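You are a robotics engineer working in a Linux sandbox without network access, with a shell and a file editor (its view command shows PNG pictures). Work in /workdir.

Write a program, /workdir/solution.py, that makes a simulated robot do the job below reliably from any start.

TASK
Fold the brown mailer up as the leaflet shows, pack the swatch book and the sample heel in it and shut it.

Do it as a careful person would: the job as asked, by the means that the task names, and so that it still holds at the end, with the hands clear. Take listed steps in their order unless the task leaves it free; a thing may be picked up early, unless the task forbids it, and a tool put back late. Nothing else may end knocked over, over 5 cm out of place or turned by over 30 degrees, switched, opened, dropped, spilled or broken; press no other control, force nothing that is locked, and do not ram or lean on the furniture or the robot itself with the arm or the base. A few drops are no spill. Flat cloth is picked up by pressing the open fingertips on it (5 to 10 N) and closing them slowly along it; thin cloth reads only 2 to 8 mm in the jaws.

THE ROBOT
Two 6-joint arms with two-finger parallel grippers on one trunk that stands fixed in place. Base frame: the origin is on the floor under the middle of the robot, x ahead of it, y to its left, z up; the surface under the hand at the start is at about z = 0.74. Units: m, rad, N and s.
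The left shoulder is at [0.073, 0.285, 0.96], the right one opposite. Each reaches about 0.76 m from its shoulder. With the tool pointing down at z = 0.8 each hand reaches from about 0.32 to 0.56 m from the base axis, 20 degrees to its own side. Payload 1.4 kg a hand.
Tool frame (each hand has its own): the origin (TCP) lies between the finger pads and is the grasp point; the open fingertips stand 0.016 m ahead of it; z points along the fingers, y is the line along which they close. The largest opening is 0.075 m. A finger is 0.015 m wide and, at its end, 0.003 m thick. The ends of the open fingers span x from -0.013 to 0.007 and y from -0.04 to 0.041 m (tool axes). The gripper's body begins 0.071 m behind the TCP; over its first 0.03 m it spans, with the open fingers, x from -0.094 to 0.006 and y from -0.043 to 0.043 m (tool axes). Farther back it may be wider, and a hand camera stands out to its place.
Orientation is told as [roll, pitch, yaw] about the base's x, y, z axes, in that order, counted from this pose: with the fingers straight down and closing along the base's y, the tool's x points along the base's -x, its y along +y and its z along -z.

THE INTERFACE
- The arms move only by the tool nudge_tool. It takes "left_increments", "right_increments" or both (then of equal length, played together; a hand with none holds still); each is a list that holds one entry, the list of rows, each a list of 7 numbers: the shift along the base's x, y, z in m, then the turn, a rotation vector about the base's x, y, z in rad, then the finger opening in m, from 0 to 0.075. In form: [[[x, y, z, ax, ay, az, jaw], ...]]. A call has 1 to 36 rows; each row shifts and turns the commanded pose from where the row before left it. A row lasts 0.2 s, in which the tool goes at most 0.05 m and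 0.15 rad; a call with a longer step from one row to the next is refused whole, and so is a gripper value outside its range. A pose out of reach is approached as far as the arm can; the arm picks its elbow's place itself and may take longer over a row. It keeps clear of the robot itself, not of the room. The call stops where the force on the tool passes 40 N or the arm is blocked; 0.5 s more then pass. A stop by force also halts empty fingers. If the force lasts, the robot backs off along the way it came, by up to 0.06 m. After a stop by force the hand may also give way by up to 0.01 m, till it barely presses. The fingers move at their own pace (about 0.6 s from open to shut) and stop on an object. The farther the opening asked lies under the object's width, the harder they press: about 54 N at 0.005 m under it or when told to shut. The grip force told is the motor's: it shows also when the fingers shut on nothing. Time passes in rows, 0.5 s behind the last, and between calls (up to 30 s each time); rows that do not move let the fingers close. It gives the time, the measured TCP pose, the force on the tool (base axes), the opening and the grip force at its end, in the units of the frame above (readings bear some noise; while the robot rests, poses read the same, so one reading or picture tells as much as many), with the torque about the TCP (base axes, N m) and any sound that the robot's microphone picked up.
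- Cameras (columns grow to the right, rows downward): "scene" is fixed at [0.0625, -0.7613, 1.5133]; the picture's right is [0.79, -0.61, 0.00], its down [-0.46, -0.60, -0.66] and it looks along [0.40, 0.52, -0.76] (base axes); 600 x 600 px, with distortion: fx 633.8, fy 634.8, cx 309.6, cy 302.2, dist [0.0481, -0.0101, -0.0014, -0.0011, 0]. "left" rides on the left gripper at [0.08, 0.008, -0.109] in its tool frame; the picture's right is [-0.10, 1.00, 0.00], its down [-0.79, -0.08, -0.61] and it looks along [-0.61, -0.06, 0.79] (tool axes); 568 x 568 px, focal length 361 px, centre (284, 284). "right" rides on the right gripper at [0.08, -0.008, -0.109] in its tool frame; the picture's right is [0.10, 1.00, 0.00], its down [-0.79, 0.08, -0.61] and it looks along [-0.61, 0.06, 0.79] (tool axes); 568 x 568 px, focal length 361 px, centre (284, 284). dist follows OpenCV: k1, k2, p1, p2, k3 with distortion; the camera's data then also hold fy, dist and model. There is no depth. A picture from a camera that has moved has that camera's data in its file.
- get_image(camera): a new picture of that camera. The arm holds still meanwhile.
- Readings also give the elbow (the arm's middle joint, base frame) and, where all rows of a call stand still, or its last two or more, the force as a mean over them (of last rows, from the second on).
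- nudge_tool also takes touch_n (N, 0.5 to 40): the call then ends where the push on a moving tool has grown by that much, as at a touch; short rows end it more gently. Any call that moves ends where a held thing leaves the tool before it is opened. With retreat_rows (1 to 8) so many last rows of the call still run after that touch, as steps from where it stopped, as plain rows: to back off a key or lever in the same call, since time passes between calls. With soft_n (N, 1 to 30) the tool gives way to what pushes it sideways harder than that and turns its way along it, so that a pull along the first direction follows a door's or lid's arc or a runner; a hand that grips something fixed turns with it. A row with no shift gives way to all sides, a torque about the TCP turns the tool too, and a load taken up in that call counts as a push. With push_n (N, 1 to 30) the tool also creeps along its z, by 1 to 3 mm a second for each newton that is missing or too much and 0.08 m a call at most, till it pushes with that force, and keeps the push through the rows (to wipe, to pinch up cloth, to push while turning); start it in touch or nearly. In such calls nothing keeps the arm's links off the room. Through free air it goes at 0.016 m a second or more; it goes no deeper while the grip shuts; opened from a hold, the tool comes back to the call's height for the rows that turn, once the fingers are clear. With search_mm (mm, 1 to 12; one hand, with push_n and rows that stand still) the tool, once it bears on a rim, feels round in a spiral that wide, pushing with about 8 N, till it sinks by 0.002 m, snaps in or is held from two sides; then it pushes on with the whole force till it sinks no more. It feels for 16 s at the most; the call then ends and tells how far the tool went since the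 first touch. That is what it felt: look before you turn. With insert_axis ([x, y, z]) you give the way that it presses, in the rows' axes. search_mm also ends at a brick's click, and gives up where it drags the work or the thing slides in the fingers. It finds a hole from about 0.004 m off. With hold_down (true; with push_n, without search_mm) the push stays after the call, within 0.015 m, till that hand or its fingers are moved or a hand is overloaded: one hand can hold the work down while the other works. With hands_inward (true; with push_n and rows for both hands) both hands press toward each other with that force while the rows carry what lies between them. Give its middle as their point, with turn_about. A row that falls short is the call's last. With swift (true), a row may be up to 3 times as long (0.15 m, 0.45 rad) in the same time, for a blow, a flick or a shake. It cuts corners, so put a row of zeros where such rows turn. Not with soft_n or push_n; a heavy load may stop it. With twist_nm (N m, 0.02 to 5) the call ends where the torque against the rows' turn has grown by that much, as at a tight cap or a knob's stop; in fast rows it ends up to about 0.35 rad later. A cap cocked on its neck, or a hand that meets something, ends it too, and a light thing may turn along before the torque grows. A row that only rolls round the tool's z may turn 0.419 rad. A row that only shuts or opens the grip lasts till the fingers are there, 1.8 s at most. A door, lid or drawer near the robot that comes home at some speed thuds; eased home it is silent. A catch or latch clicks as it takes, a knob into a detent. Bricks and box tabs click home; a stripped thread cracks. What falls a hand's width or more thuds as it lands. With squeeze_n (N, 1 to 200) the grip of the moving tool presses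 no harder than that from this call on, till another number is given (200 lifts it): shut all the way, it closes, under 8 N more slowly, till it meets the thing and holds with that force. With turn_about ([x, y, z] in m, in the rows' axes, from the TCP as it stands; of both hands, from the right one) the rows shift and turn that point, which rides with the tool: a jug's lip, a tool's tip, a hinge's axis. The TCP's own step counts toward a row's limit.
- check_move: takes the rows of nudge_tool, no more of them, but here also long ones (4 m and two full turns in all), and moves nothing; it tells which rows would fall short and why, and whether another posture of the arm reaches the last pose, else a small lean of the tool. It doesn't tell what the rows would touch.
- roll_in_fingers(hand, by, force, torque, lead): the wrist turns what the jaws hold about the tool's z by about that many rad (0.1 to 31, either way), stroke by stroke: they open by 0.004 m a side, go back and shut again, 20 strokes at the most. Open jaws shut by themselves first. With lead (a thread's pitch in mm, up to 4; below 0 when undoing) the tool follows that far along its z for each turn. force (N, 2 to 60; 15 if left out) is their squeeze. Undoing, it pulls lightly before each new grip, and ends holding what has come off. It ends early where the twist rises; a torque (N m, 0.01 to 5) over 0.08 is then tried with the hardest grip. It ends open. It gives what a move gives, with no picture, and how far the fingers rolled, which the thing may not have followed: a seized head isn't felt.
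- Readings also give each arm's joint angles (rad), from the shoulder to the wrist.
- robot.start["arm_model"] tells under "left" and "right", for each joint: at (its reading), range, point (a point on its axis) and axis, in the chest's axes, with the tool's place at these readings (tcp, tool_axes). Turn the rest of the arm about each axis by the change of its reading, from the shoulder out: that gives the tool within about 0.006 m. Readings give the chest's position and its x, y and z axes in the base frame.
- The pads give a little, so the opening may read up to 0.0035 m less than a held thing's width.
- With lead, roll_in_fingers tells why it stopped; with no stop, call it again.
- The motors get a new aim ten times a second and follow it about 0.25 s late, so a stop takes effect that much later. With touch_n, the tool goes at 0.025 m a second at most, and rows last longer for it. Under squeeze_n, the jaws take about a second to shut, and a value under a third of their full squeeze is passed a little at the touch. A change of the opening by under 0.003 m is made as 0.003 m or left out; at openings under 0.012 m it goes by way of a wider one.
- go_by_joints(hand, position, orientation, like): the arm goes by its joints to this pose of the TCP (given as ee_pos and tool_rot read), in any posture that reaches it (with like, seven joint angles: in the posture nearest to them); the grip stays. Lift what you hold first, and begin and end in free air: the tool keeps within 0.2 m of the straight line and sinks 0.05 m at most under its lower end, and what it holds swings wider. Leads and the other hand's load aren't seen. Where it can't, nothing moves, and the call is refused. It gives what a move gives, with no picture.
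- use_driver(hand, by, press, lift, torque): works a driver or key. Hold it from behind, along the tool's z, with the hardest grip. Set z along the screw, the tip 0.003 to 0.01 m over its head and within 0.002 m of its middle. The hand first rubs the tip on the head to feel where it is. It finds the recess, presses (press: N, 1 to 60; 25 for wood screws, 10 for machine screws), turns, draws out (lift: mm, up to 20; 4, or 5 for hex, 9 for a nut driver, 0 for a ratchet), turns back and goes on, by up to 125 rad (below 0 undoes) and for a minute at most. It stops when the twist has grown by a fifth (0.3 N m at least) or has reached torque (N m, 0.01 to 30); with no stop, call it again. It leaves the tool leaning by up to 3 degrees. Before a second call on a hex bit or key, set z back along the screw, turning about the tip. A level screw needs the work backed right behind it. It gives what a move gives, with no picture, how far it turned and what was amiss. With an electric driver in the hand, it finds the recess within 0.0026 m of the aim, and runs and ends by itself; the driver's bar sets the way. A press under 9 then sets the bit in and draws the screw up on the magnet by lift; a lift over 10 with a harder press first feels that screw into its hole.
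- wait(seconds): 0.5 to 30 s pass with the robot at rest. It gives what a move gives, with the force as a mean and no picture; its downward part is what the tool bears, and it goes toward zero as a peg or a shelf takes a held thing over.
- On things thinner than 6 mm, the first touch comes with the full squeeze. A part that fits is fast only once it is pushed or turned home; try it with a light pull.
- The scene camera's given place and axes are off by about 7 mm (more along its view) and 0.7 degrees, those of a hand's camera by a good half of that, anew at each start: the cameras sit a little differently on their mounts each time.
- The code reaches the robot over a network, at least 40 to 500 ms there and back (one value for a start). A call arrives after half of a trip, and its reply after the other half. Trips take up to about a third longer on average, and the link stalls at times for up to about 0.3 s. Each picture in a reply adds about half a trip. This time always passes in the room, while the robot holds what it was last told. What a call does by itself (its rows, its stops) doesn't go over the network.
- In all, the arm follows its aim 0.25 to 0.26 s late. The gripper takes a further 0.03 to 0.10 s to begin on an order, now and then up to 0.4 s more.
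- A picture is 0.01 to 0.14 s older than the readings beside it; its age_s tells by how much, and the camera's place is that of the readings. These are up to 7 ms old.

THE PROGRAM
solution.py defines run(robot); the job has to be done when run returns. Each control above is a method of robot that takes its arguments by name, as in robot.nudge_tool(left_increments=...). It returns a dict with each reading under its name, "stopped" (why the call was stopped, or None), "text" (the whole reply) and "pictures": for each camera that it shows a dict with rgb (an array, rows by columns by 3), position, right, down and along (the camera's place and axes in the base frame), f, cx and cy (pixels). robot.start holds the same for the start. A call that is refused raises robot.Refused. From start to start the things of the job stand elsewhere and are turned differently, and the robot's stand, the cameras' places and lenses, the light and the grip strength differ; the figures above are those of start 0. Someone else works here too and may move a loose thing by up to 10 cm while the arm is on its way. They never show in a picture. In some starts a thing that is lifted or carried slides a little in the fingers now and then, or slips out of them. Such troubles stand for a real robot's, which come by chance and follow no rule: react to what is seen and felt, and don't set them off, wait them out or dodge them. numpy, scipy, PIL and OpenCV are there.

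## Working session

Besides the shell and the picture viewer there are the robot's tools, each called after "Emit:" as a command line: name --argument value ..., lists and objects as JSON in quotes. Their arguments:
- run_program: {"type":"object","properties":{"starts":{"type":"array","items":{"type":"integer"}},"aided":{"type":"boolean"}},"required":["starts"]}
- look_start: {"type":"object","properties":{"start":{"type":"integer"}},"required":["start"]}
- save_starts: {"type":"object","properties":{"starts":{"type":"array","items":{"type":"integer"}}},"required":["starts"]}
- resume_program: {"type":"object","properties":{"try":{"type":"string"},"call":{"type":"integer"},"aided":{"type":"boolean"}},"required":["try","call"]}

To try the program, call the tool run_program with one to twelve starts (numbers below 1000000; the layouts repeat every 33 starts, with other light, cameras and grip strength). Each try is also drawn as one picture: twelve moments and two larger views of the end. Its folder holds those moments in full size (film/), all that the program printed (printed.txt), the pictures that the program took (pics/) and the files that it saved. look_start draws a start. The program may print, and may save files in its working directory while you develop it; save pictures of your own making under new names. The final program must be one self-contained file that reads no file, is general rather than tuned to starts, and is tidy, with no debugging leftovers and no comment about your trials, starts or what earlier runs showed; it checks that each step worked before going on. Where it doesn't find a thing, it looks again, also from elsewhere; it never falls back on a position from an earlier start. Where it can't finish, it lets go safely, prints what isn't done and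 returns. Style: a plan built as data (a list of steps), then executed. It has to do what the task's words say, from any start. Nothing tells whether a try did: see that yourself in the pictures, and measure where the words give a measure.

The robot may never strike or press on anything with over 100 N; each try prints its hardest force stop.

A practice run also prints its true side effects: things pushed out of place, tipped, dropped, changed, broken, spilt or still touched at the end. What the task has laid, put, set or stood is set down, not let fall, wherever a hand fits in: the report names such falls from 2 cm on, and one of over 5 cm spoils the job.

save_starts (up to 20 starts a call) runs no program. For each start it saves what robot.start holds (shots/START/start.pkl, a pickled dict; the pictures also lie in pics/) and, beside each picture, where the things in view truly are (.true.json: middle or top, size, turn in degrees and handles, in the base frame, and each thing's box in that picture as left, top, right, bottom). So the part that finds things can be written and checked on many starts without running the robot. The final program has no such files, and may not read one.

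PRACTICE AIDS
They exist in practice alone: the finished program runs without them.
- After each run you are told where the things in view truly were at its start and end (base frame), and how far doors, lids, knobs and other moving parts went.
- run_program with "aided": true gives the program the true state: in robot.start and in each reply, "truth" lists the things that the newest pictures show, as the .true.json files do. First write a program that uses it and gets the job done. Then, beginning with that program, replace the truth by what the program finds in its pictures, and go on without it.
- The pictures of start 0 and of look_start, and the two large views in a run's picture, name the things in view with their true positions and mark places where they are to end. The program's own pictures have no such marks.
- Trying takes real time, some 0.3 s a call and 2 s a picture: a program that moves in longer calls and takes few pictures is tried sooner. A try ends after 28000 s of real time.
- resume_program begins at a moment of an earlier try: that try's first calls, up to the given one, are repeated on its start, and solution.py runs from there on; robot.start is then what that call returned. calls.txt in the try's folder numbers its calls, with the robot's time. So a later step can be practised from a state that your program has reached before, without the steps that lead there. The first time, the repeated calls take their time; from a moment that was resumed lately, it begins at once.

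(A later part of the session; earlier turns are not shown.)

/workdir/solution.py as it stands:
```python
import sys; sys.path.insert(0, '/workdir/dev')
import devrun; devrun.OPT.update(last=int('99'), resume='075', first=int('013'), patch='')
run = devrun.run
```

```bash
cd /workdir && wc -l src/*.py && cat go.sh lg.sh build.sh
```

```text
  243 src/p1.py
  278 src/p2.py
  103 src/p3.py
  148 src/p4.py
  175 src/p5.py
  275 src/p6.py
  103 src/p7.py
 1325 total
#!/bin/bash
# go.sh LAST [TRY FIRST [PATCH]]: stub solution.py that runs the real program with logging
cd /workdir; ./build.sh
cat > solution.py <<EOT
import sys; sys.path.insert(0, '/workdir/dev')
import devrun; devrun.OPT.update(last=int('$1'), resume='$2', first=int('0$3'), patch='$4')
run = devrun.run
EOT
[ -n "$2" ] && cd dev && python3 -c "
import pickle, glob, sol
f = glob.glob('/workdir/runs/$2*/state.pkl')[0]; print(f.split('/')[-2], 'call', pickle.load(open(f, 'rb'))[sol.PLAN[int('$3')].name][0])"
true
#!/bin/bash
# lg.sh RUNPREFIX [first last]: the log of these steps
cd /workdir; for d in runs/$1*; do echo "#### $d"; awk -v a=${2:-0} -v b=${3:-99} '/^== /{on=($2>=a && $2<=b)} on' $d/log.txt | grep -v "take:2\|release:\|LOOK[0-9]* d[-0-9,]* *$" | sed 's/ g0.0//g'; done
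#!/bin/bash
# concatenates src/p*.py into dev/sol.py
cd /workdir; python3 - <<'EOT'
import glob
open('dev/sol.py', 'w').write('\n\n\n'.join(open(f).read().strip('\n') for f in sorted(glob.glob('src/p*.py'))) + '\n')
EOT
```

```bash
cd /workdir && cat src/p1.py src/p2.py
```

```text
"""Folds the brown mailer, packs the swatch book and the sample heel in it and shuts it.

Lengths are in mm and forces in N. Places are in the robot's base frame, but with z = 0 on the
table top. Joint angles are in rad, all other angles in degrees. The plan is at the end.
"""
from collections import namedtuple
from contextlib import suppress
from copy import copy
from itertools import product

import cv2
import numpy as np
from scipy.optimize import least_squares
from scipy.spatial import cKDTree
from scipy.spatial.transform import Rotation

# ------------------------------------------------------------------------------------ geometry

X, Y, Z = np.eye(3)
ZERO = np.zeros(3)
TABLE_HEIGHT = 740.0


def sin(angle):
    return np.sin(np.radians(angle))


def cos(angle):
    return np.cos(np.radians(angle))


def unit(vector):
    return np.asarray(vector, float) / np.linalg.norm(vector)


def rotation(vector):
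    return cv2.Rodrigues(np.array(vector, float))[0]


def rotation_vector(matrix):
    return Rotation.from_matrix(matrix).as_rotvec()


def heading(yaw):
    return rotation(np.radians(yaw) * Z)


def from_robot(position):
    return 1000 * np.asarray(position, float) - TABLE_HEIGHT * Z


def tool_axes(pointing, camera_side):
    z = unit(pointing)
    y = unit(np.cross(z, camera_side))
    return np.column_stack([np.cross(y, z), y, z])


def placed(points, pose):
    """Points of a thing that lies on the table at pose = (x, y, yaw)."""
    return np.asarray(points) @ heading(pose[2]).T + (pose[0], pose[1], 0)


def grid(*values):
    return np.stack(np.meshgrid(*values, indexing="ij"), -1).astype(float)


def blend(value, table):
    """Interpolates the rows of a table by its first column."""
    first, *others = np.transpose(table)
    return [np.interp(value, first, column) for column in others]


# ---------------------------------------------------------------------------------------- arms

class Trouble(Exception):
    """A step can't go on as planned."""


class Slipped(Trouble):
    """What was between the fingers has left them."""


# A posture, the extra joint travel that makes the soft arm push there, and the finger opening.
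Key = namedtuple("Key", "joints push jaw")


class Arm:
    """One arm: its kinematics, its calibration, its last reading and its last command."""

    AXES = (Z, Y, Y, Y, X, Z)
    LINKS = ((20, 0, 0), (0, 0, 264), (-60, 0, 245), (0, 0, 74), (0, 0, 0), (44, 0, 182.3))
    RANGE = np.array([(-2.5, -1.53, 0.04, -1.53, -1.53, -2.05), (2.5, 2.05, 3.05, 1.53, 1.53, 2.05)])
    STIFFNESS = 1000 * np.array([80, 75, 80, 11, 11, 10])
    TIP_AHEAD = 16.0

    def __init__(self, name, start):
        self.name = name
        self.side = 1 if name == "left" else -1
        self.base = from_robot((0.06, 0.3 * self.side, 0.96))
        self.set_errors(np.zeros(15))
        self.read(start)
        self.jaw = min(self.gap, 75.0)
        self.command = self.reading
        self.watching = False
        eye, axes = camera_pose(start["pictures"][name])
        tip, tool = self.reading
        self.mount = tool.T @ (eye - tip), tool.T @ axes

    def set_errors(self, errors):
        self.joint_error, self.base_error, self.mount_shift, self.mount_turn = np.split(errors, (6, 9, 12))

    def read(self, reply):
        tool = Rotation.from_euler("xyz", reply[self.name + "_tool_rot"]).as_matrix() * (-1, 1, -1)
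        self.reading = from_robot(reply[self.name + "_ee_pos"]) + self.TIP_AHEAD * tool[:, 2], tool
        self.gap = 1000 * reply[self.name + "_finger_gap"]

    def chain(self, joints):
        """The fingertip, the tool's axes and each joint's point and axis, without calibration."""
        point, tool, hinges = self.base, np.eye(3), []
        for axis, link, angle in zip(self.AXES, self.LINKS, joints):
            hinges.append((point, tool @ axis))
            tool = tool @ rotation(angle * axis)
            point = point + tool @ link
        return point, tool, hinges

    def inverse(self, tip, tool):
        wrist = tip - tool @ self.LINKS[5] - self.base
        swing = np.arctan2(wrist[1], wrist[0])
        pitch, lean, roll = Rotation.from_matrix(rotation(-swing * Z) @ tool).as_euler("YXZ")
        pitch %= 2 * np.pi
        out = np.hypot(*wrist[:2]) - self.LINKS[0][0] - self.LINKS[3][2] * np.sin(pitch)
        up = wrist[2] - self.LINKS[3][2] * np.cos(pitch)
        upper, fore = np.linalg.norm(self.LINKS[1:3], axis=1)
        bend = np.arccos(np.clip((out**2 + up**2 - upper**2 - fore**2) / (2 * upper * fore), -1, 0.995))
        shoulder = np.arctan2(out, up) - np.arctan2(fore * np.sin(bend), upper + fore * np.cos(bend))
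        elbow = bend - np.arctan2(self.LINKS[2][0], self.LINKS[2][2])
        return np.array([swing, shoulder, elbow, pitch - shoulder - elbow, lean, roll])

    def true_pose(self, reading):
        tip, tool, _ = self.chain(self.inverse(*reading) + self.joint_error)
        return tip + self.base_error, tool

    def true_camera(self, eye, axes):
        offset, turn = self.mount
        tool = axes @ turn.T
        tip, tool = self.true_pose((eye - tool @ offset, tool))
        return tip + tool @ (offset + self.mount_shift), tool @ rotation(self.mount_turn) @ turn

    def key(self, tip, tool, jaw=0.0, loads=()):
        """The key that truly puts the fingertip there while it exerts the (point, force) loads."""
        joints = self.inverse(tip - self.base_error, tool)
        torques = [sum(np.cross(at - self.base_error - point, force) @ axis for at, force in loads)
                   for point, axis in self.chain(joints)[2]]
        return Key(joints - self.joint_error, np.array(torques) / self.STIFFNESS, jaw)

    def backed(self, key, distance):
        """The unloaded key so far behind another, along the fingers."""
        tip, tool, _ = self.chain(key.joints)
        return Key(self.inverse(tip - distance * tool[:, 2], tool), 0, key.jaw)

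    def leeway(self, key):
        """How far the joints stay from the ends of their ranges."""
        return min(np.min(key.joints - self.RANGE[0]), np.min(self.RANGE[1] - key.joints))

    def view_key(self, eye, target, camera_side):
        """The key from which the hand's camera looks at a target."""
        offset, turn = self.mount
        tool = tool_axes(np.subtract(target, eye), camera_side) @ tool_axes(turn[:, 2], X).T
        return self.key(eye - tool @ offset, tool)


class Body:
    """Moves the two arms through lists of keys."""

    def __init__(self, robot):
        self.robot = robot
        self.arms = {name: Arm(name, robot.start) for name in ("left", "right")}
        self.heard = ""

    def listen(self, reply):
        for arm in self.arms.values():
            arm.read(reply)
        self.heard += str(reply.get("heard") or "")

    def wait(self, seconds):
        self.listen(self.robot.wait(seconds=seconds))

    def move(self, paths, step=12, hold=1, **options):
        """Goes in straight lines, by at most step mm a row, then stands still for hold rows."""
        rows = {arm: [] for arm in paths}
        for index in range(max(map(len, paths.values()))):
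            legs = [self.leg(arm, keys[min(index, len(keys) - 1)]) for arm, keys in paths.items()]
            count = 1 + int(max(max(np.linalg.norm(shift) / step, np.linalg.norm(turn) / 0.14)
                                for shift, turn, _ in legs))
            for arm, (shift, turn, jaws) in zip(paths, legs):
                rows[arm] += [np.r_[shift / count / 1000, turn / count, jaw / 1000].tolist()
                              for jaw in np.linspace(*jaws, count + 1)[1:]]
        for arm in paths:
            rows[arm] += [[0.0] * 6 + [arm.jaw / 1000]] * hold
            arm.watching = False
        for first in range(0, max(map(len, rows.values())), 36):
            self.send({arm: rows[arm][first:first + 36] for arm in paths}, options)

    @staticmethod
    def leg(arm, key):
        """Takes a key as the arm's command; gives the TCP's shift, its turn and the jaw's way."""
        (old_tip, old_tool), old_jaw = arm.command, arm.jaw
        arm.command = tip, tool = arm.chain(np.clip(key.joints + key.push, *arm.RANGE))[:2]
        arm.jaw = float(np.clip(key.jaw, 0, 75))
        shift = tip - old_tip - arm.TIP_AHEAD * (tool - old_tool)[:, 2]
        return shift, rotation_vector(tool @ old_tool.T), (old_jaw, arm.jaw)

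    def allows(self, arm, key):
        """Whether an arm would get to a key while it keeps clear of the robot."""
        shift, turn, _ = self.leg(copy(arm), key)
        row = np.r_[shift / 1000, turn, key.jaw / 1000].tolist()
        return arm.leeway(key) > 0.1 and "every row" in self.robot.check_move(**{arm.name + "_increments": [[row]]})["text"]

    def send(self, rows, options):
        try:
            reply = self.robot.nudge_tool(**{arm.name + "_increments": [rows[arm]] for arm in rows}, **options)
            self.listen(reply)
            problem = reply["stopped"] or ("a row fell short" if "short by" in reply["text"] else None)
        except self.robot.Refused as refusal:
            problem = str(refusal)
        if problem:
            for arm in rows:
                arm.command = arm.reading
            raise (Slipped if "left the tool" in problem else Trouble)(problem)

    def swing(self, paths, hold=0):
        """Goes through free air, turning the joints evenly from key to key."""
        fine = {}
        for arm, keys in paths.items():
            joints, jaw, fine[arm] = arm.inverse(*arm.command), arm.jaw, []
            for key in keys:
                count = 1 + int(np.abs(key.joints - joints).max() / 0.12)
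                fine[arm] += [Key(joints + (key.joints - joints) * part, 0, jaw + (key.jaw - jaw) * part)
                              for part in np.linspace(0, 1, count + 1)[1:]]
                joints, jaw = key.joints, key.jaw
        self.move(fine, step=45, hold=hold)


# -------------------------------------------------------------------------------------- mailer

# The flat blank, seen from the middle of its base: u runs toward the lid, v to the left.
Panel = namedtuple("Panel", "parent hinge axis corners")
CARD = 3.0


def blank_panels():
    def panel(parent, hinge, axis, outline):
        corners = np.array([[(u, v, z) for u, v in outline] for z in (0, CARD)], float)
        return Panel(parent, np.array([*hinge, CARD / 2]), axis, corners)

    def both_sides(half):
        return half + [(u, -v) for u, v in reversed(half)]

    def both_ends(half):
        return half + [(-u, v) for u, v in reversed(half)]

    panels = {
        "base": panel(None, (0, 0), ZERO, both_sides([(-64, 103.5), (64, 103.5)])),
        "front": panel("base", (-64, 0), Y, both_sides([(-127, 99.4), (-64, 99.4)])),
        "back": panel("base", (64, 0), -Y, both_sides([(64, 99.4), (127.4, 99.4)])),
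        "lid": panel("back", (127.4, 0), -Y, both_sides([(127.4, 92.6), (251.5, 92.6)])),
        "flap": panel("lid", (251.5, 0), -Y, both_sides([(251.5, 87.5), (290.2, 87.5), (301.4, 81.2), (307.6, 70)])),
    }
    ear = [(67.5, 99.4), (125, 99.4), (122.6, 134.4), (108.9, 159.7), (71, 159.7), (67.5, 156.5)]
    wing = [(127.5, 92.6), (244.4, 92.6), (225.5, 145.9), (181.7, 145.9), (161.6, 134.4), (144.7, 121.5), (135.1, 110)]
    inner = [(61.3, 173.1), (58.5, 233.7), (46.9, 233.7), (43.8, 236.5), (23.4, 236.5), (20.3, 233.7)]
    for side, sign in (("left_", 1), ("right_", -1)):
        for name, parent, outline in (
                ("front_ear", "front", [(-u, v) for u, v in ear]),
                ("back_ear", "back", ear),
                ("outer", "base", both_ends([(65.5, 103.5), (65.5, 166.6)])),
                ("top", side + "outer", both_ends([(61.5, 166.6), (61.3, 173.1)])),
                ("inner", side + "top", both_ends(inner)),
                ("wing", "lid", wing)):
            outline = [(u, sign * v) for u, v in outline]
            panels[side + name] = panel(parent, outline[0], sign * X, outline)
    return panels


def outline_samples(corners):
    """Points along the edges of both faces of a panel, each with a close neighbour."""
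    pairs = []
    for start, end in zip(corners.reshape(-1, 3), np.roll(corners, -1, 1).reshape(-1, 3)):
        length = np.linalg.norm(end - start)
        pairs.append(start + (end - start) * (np.arange(1, length, 2)[:, None, None] + [[0], [0.1]]) / length)
    return np.concatenate(pairs)


def hangs_on(name, crease):
    return name == crease or (name is not None and hangs_on(PANELS[name].parent, crease))


PANELS = blank_panels()
FIRST_CORNERS = np.cumsum([0] + [panel.corners.size // 3 for panel in PANELS.values()])
SAMPLES = {name: outline_samples(panel.corners) for name, panel in PANELS.items()}
MOVED_BY = np.repeat([[hangs_on(name, crease) for crease in PANELS] for name in PANELS],
                     [len(points) for points in SAMPLES.values()], 0)


def panel_frames(pose, angles):
    """For each panel the turn and shift that take it from the flat blank to where it is."""
    frames = {None: (heading(pose[2]), placed(ZERO, pose))}
    for name, panel in PANELS.items():
        turn, shift = frames[panel.parent]
        fold = rotation(np.radians(angles.get(name, 0)) * panel.axis)
        frames[name] = turn @ fold, turn @ (panel.hinge - fold @ panel.hinge) + shift
    del frames[None]
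    return frames


def panel_corners(pose, angles):
    return np.concatenate([PANELS[name].corners.reshape(-1, 3) @ turn.T + shift
                           for name, (turn, shift) in panel_frames(pose, angles).items()])


def by_panel(corners):
    return [corners[first:last] for first, last in zip(FIRST_CORNERS, FIRST_CORNERS[1:])]


# -------------------------------------------------------------------------------------- vision

def camera_pose(picture):
    axes = np.column_stack([picture["right"], picture["down"], picture["along"]])
    return from_robot(picture["position"]), Rotation.from_matrix(axes).as_matrix()


def pixels(image, points):
    column, row = np.clip(np.rint(points), 0, np.subtract(image.shape[1::-1], 1)).astype(int).T
    return image[row, column]


class View:
    """A picture sorted by colour, with the outline of the card against the green table."""

    def __init__(self, picture):
        self.as_read = self.eye, self.axes = camera_pose(picture)
        self.focal = np.array([picture["f"], picture.get("fy", picture["f"])])
        self.centre = np.array([picture["cx"], picture["cy"]]) - 0.5
        rgb = np.asarray(picture["rgb"], np.float32)
        if picture.get("dist") is not None:
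            lens = np.vstack([np.column_stack([np.diag(self.focal), self.centre]), Z])
            rgb = cv2.undistort(rgb, lens, np.asarray(picture["dist"], float))
        red, green, blue = np.log(cv2.GaussianBlur(rgb, (0, 0), 1.0) + 4).transpose(2, 0, 1)
        redness, yellowness, light = red - green, green - blue, green - 5.0
        table = (redness < -0.12) & (yellowness > 0.06)
        if table.sum() > 2000:
            redness += -0.27 - np.median(redness[table])
            yellowness += 0.17 - np.median(yellowness[table])
            light -= np.median(light[table])
        self.colours = {
            "table": (redness < -0.14) & (yellowness > 0.07),
            "card": (redness > 0.03) & (yellowness > 0.13) & (yellowness < 0.6),
            "orange": (redness > 0.15) & (yellowness >= 0.6),
            "white": (np.abs(redness + 0.01) < 0.1) & (yellowness < 0.15) & (light > 0.1),
        }
        both = np.dstack([self.colours["card"], self.colours["table"]]).astype(np.uint8)
        self.evidence = cv2.erode(both, np.ones((4, 4), np.uint8))[::3, ::3].copy()
        self.outline, self.normals = self.card_outline(redness + 0.06)

    def card_outline(self, level):
        inside = (level > 0).astype(np.uint8)
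        rim = inside > cv2.erode(inside, cv2.getStructuringElement(cv2.MORPH_CROSS, (3, 3)))
        points = np.argwhere(rim)[::2, ::-1].astype(float)
        slope = np.dstack(np.gradient(level)[::-1])
        normals = -pixels(cv2.GaussianBlur(slope, (0, 0), 1.2), points)
        normals /= np.linalg.norm(normals, axis=1, keepdims=True) + 1e-9
        good = np.all([pixels(self.colours[colour], points + offset * normals)
                       for colour, offset in (("card", -4), ("card", -2), ("table", 3), ("table", 4.5))], 0)
        fall = np.maximum(-(pixels(slope, points) * normals).sum(1), 0.02)
        points += normals * (np.minimum(pixels(level, points) / fall, 1) + 0.26)[:, None]
        return points[good], normals[good]

    def project(self, points):
        local = (points - self.eye) @ self.axes
        return local[..., :2] / np.maximum(local[..., 2:], 10) * self.focal + self.centre

    def on_level(self, points, height):
        """Where the lines of sight through these pixels pass that height."""
        rays = np.c_[(points - self.centre) / self.focal, np.ones(len(points))] @ self.axes.T
        return self.eye + rays * (height - self.eye[2]) / np.minimum(rays[:, 2:], -0.01)

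    def sees(self, colour, points):
        """Which points of a grid lie in front of that colour."""
        image = self.colours[colour].astype(np.uint8)
        return cv2.remap(image, self.project(points).astype(np.float32), None, cv2.INTER_NEAREST)

    def behind(self, corners):
        """How much card and how much table show where panels with these corners would."""
        mask = np.zeros(self.evidence.shape[:2], np.uint8)
        for points in by_panel((self.project(corners) * 8 / 3).astype(np.int32)):
            cv2.fillConvexPoly(mask, cv2.convexHull(points), 1, cv2.LINE_8, 3)
        return np.multiply(cv2.mean(self.evidence, mask)[:2], cv2.countNonZero(mask))

    def match(self, corners, samples, reach):
        """Pairs seen outline points with samples on the model's silhouette."""
        mask = np.zeros(self.colours["card"].shape, np.uint8)
        for points in by_panel(np.rint(self.project(corners) * 8).astype(np.int32)):
            low, high = points.reshape(2, -1, 2)
            for face in (low, high, *np.stack([low, high, np.roll(high, 1, 0), np.roll(low, 1, 0)], 1)):
                cv2.fillPoly(mask, [face], 1, cv2.LINE_8, 3)
        points, neighbours = self.project(samples).transpose(1, 0, 2)
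        normals = (neighbours - points)[:, ::-1] * (1, -1)
        normals /= np.linalg.norm(normals, axis=1, keepdims=True) + 1e-9
        outward = pixels(mask, points - 1.6 * normals).astype(int) - pixels(mask, points + 1.6 * normals)
        normals *= outward[:, None]
        rim = np.flatnonzero(outward)
        tree = cKDTree(np.c_[points[rim], 1.5 * reach * normals[rim]])
        distance, nearest = tree.query(np.c_[self.outline, 1.5 * reach * self.normals], distance_upper_bound=reach)
        paired = rim[nearest[distance < reach]]
        return paired, normals[paired], ((points[paired] - self.outline[distance < reach]) * normals[paired]).sum(1)


def agreement(views, corners):
    card, table = sum(view.behind(corners) for view in views)
    return card - table


# bare is the share of the fitted mailer in whose place the views show table.
Fit = namedtuple("Fit", "pose angles information bare")


def fit_outline(views, pose, angles, spreads, reaches=(24, 16, 12, 8, 6, 5, 4, 4)):
    """Fits the mailer's pose, its creases and the cameras to the outlines that the views show.

    spreads tells how far off these may be: x, y, yaw, each panel's angle, then each camera's
    shift and turn. The views are corrected in place.
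    """
    start = np.r_[pose, [angles.get(name, 0) for name in PANELS]]
    change, size = np.zeros(len(spreads)), len(start)
    for reach in reaches:
        frames, corners = panel_frames(pose, angles), panel_corners(pose, angles)
        samples = np.concatenate([SAMPLES[name] @ turn.T + shift for name, (turn, shift) in frames.items()])
        hinges = [(placed(ZERO, pose), Z)] + [(turn @ PANELS[name].hinge + shift, turn @ PANELS[name].axis)
                                              for name, (turn, shift) in frames.items()]
        twists = np.radians([np.r_[np.cross(point, axis), axis] for point, axis in hinges])
        information = np.diag(np.power(spreads, -2.0))
        gradient = information @ change
        for index, view in enumerate(views):
            which, normals, misses = view.match(corners, samples, reach)
            points = samples[which, 0]
            local = (points - view.eye) @ view.axes
            across = normals * view.focal / local[:, 2:]
            pull = np.c_[across, -(across * local[:, :2]).sum(1) / local[:, 2]] @ view.axes.T
            slopes = np.zeros((len(which), len(spreads)))
            slopes[:, :size] = np.c_[pull[:, :2], np.c_[pull, np.cross(points, pull)] @ twists.T]
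            slopes[:, 3:size] *= MOVED_BY[which]
            slopes[:, size + 6 * index:][:, :6] = -np.c_[pull, np.radians(np.cross(points - view.eye, pull))]
            weighted = slopes.T * 0.1 / ((reach / 6) ** 2 + misses**2)
            information, gradient = information + weighted @ slopes, gradient + weighted @ misses
        update = -np.linalg.solve(information, gradient)
        change += update
        pose, angles = (start + change[:size])[:3], dict(zip(PANELS, (start + change[:size])[3:]))
        for view, (shift, turn) in zip(views, update[size:].reshape(-1, 2, 3)):
            view.eye, view.axes = view.eye + shift, rotation(np.radians(turn)) @ view.axes
    card, table = sum(view.behind(panel_corners(pose, angles)) for view in views)
    return Fit(pose, angles, information, (table + 1) / (card + table + 1))


def fit_mailer(views, pose, angles, unsure):
    """Fits the mailer near a pose; the unsure creases may be at any angle."""
    views, angles = [copy(view) for view in views], dict(angles)
    cameras = [1.5, 1.5, 1.5, 0.2, 0.2, 0.2] * len(views)
    if unsure:
        pose = fit_outline(views, pose, angles, np.r_[20, 20, 10, [1] * len(PANELS), cameras], (24, 16, 8)).pose
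    for name, usual in [(name, angles[name]) for name in unsure] * 2:
        angles[name] = max(usual + np.arange(-120, 61, 10), key=lambda angle: agreement(
            views, panel_corners(pose, {**angles, name: angle})) - 0.7 * abs(angle - usual))
    return fit_outline(views, pose, angles, np.r_[20, 20, 10, [6] * len(PANELS), cameras])


def search_pose(views, angles, pose, reach, turn):
    """The pose within reach and turn of a guess at which the mailer best covers the card seen."""
    shape = panel_corners(ZERO, angles)

    def score(candidate):
        return agreement(views, placed(shape, candidate))

    steps = np.array([40.0, 40.0, 20.0])
    best = pose + grid(*[np.arange(-span, span + 1, step) for span, step in zip((reach, reach, turn), steps)])
    for keep in (8, 4, 2, 1):
        best = sorted(np.unique(best.reshape(-1, 3), axis=0), key=score)[-keep:]
        steps /= 2
        best = np.array([candidate + steps * grid(*[(-1, 0, 1)] * 3) for candidate in best])
    return max(best.reshape(-1, 3), key=score)


class Thing(namedtuple("Thing", "name length width colour levels")):
    """A thing to pack; it has its colour between two levels."""

    def outline(self, margin):
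        ring = np.array([(1, 1, 0), (0, 1, 0), (-1, 1, 0), (-1, -1, 0), (0, -1, 0), (1, -1, 0)])
        return ring * (self.length / 2 + margin, self.width / 2 + margin, 0)


BOOK = Thing("swatch book", 100, 44, "white", (16, 18))
HEEL = Thing("sample heel", 64, 56, "orange", (1, 18))


def sightings(thing, views):
    """Poses (x, y, yaw of the long side) at which the views show a thing, the best view first."""
    found = []
    for view in views:
        ground = view.colours["table"] | view.colours["card"]
        mask = cv2.morphologyEx(view.colours[thing.colour].astype(np.uint8), cv2.MORPH_OPEN, np.ones((3, 3), np.uint8))
        for contour in cv2.findContours(mask, cv2.RETR_EXTERNAL, cv2.CHAIN_APPROX_NONE)[0]:
            hull = cv2.convexHull(contour)[:, 0]
            area, outline = cv2.intersectConvexConvex(
                *[view.on_level(hull, level)[:, :2].astype(np.float32) for level in thing.levels])
            if area < 1000 or cv2.contourArea(contour) < 0.8 * cv2.contourArea(hull):
                continue
            centre, size, yaw = cv2.minAreaRect(outline)
            misfit = abs(max(size) - thing.length) + abs(min(size) - thing.width)
            if misfit < 18 and pixels(ground, 1.4 * contour[:, 0] - 0.4 * hull.mean(0)).mean() > 0.5:
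                slant = np.linalg.norm(view.eye[:2] - centre) / view.eye[2]
                found.append((misfit + 5 * slant, (*centre, (yaw + 90 * (size[0] > size[1])) % 180 - 90)))
    return [np.array(pose) for _, pose in sorted(found)]
```

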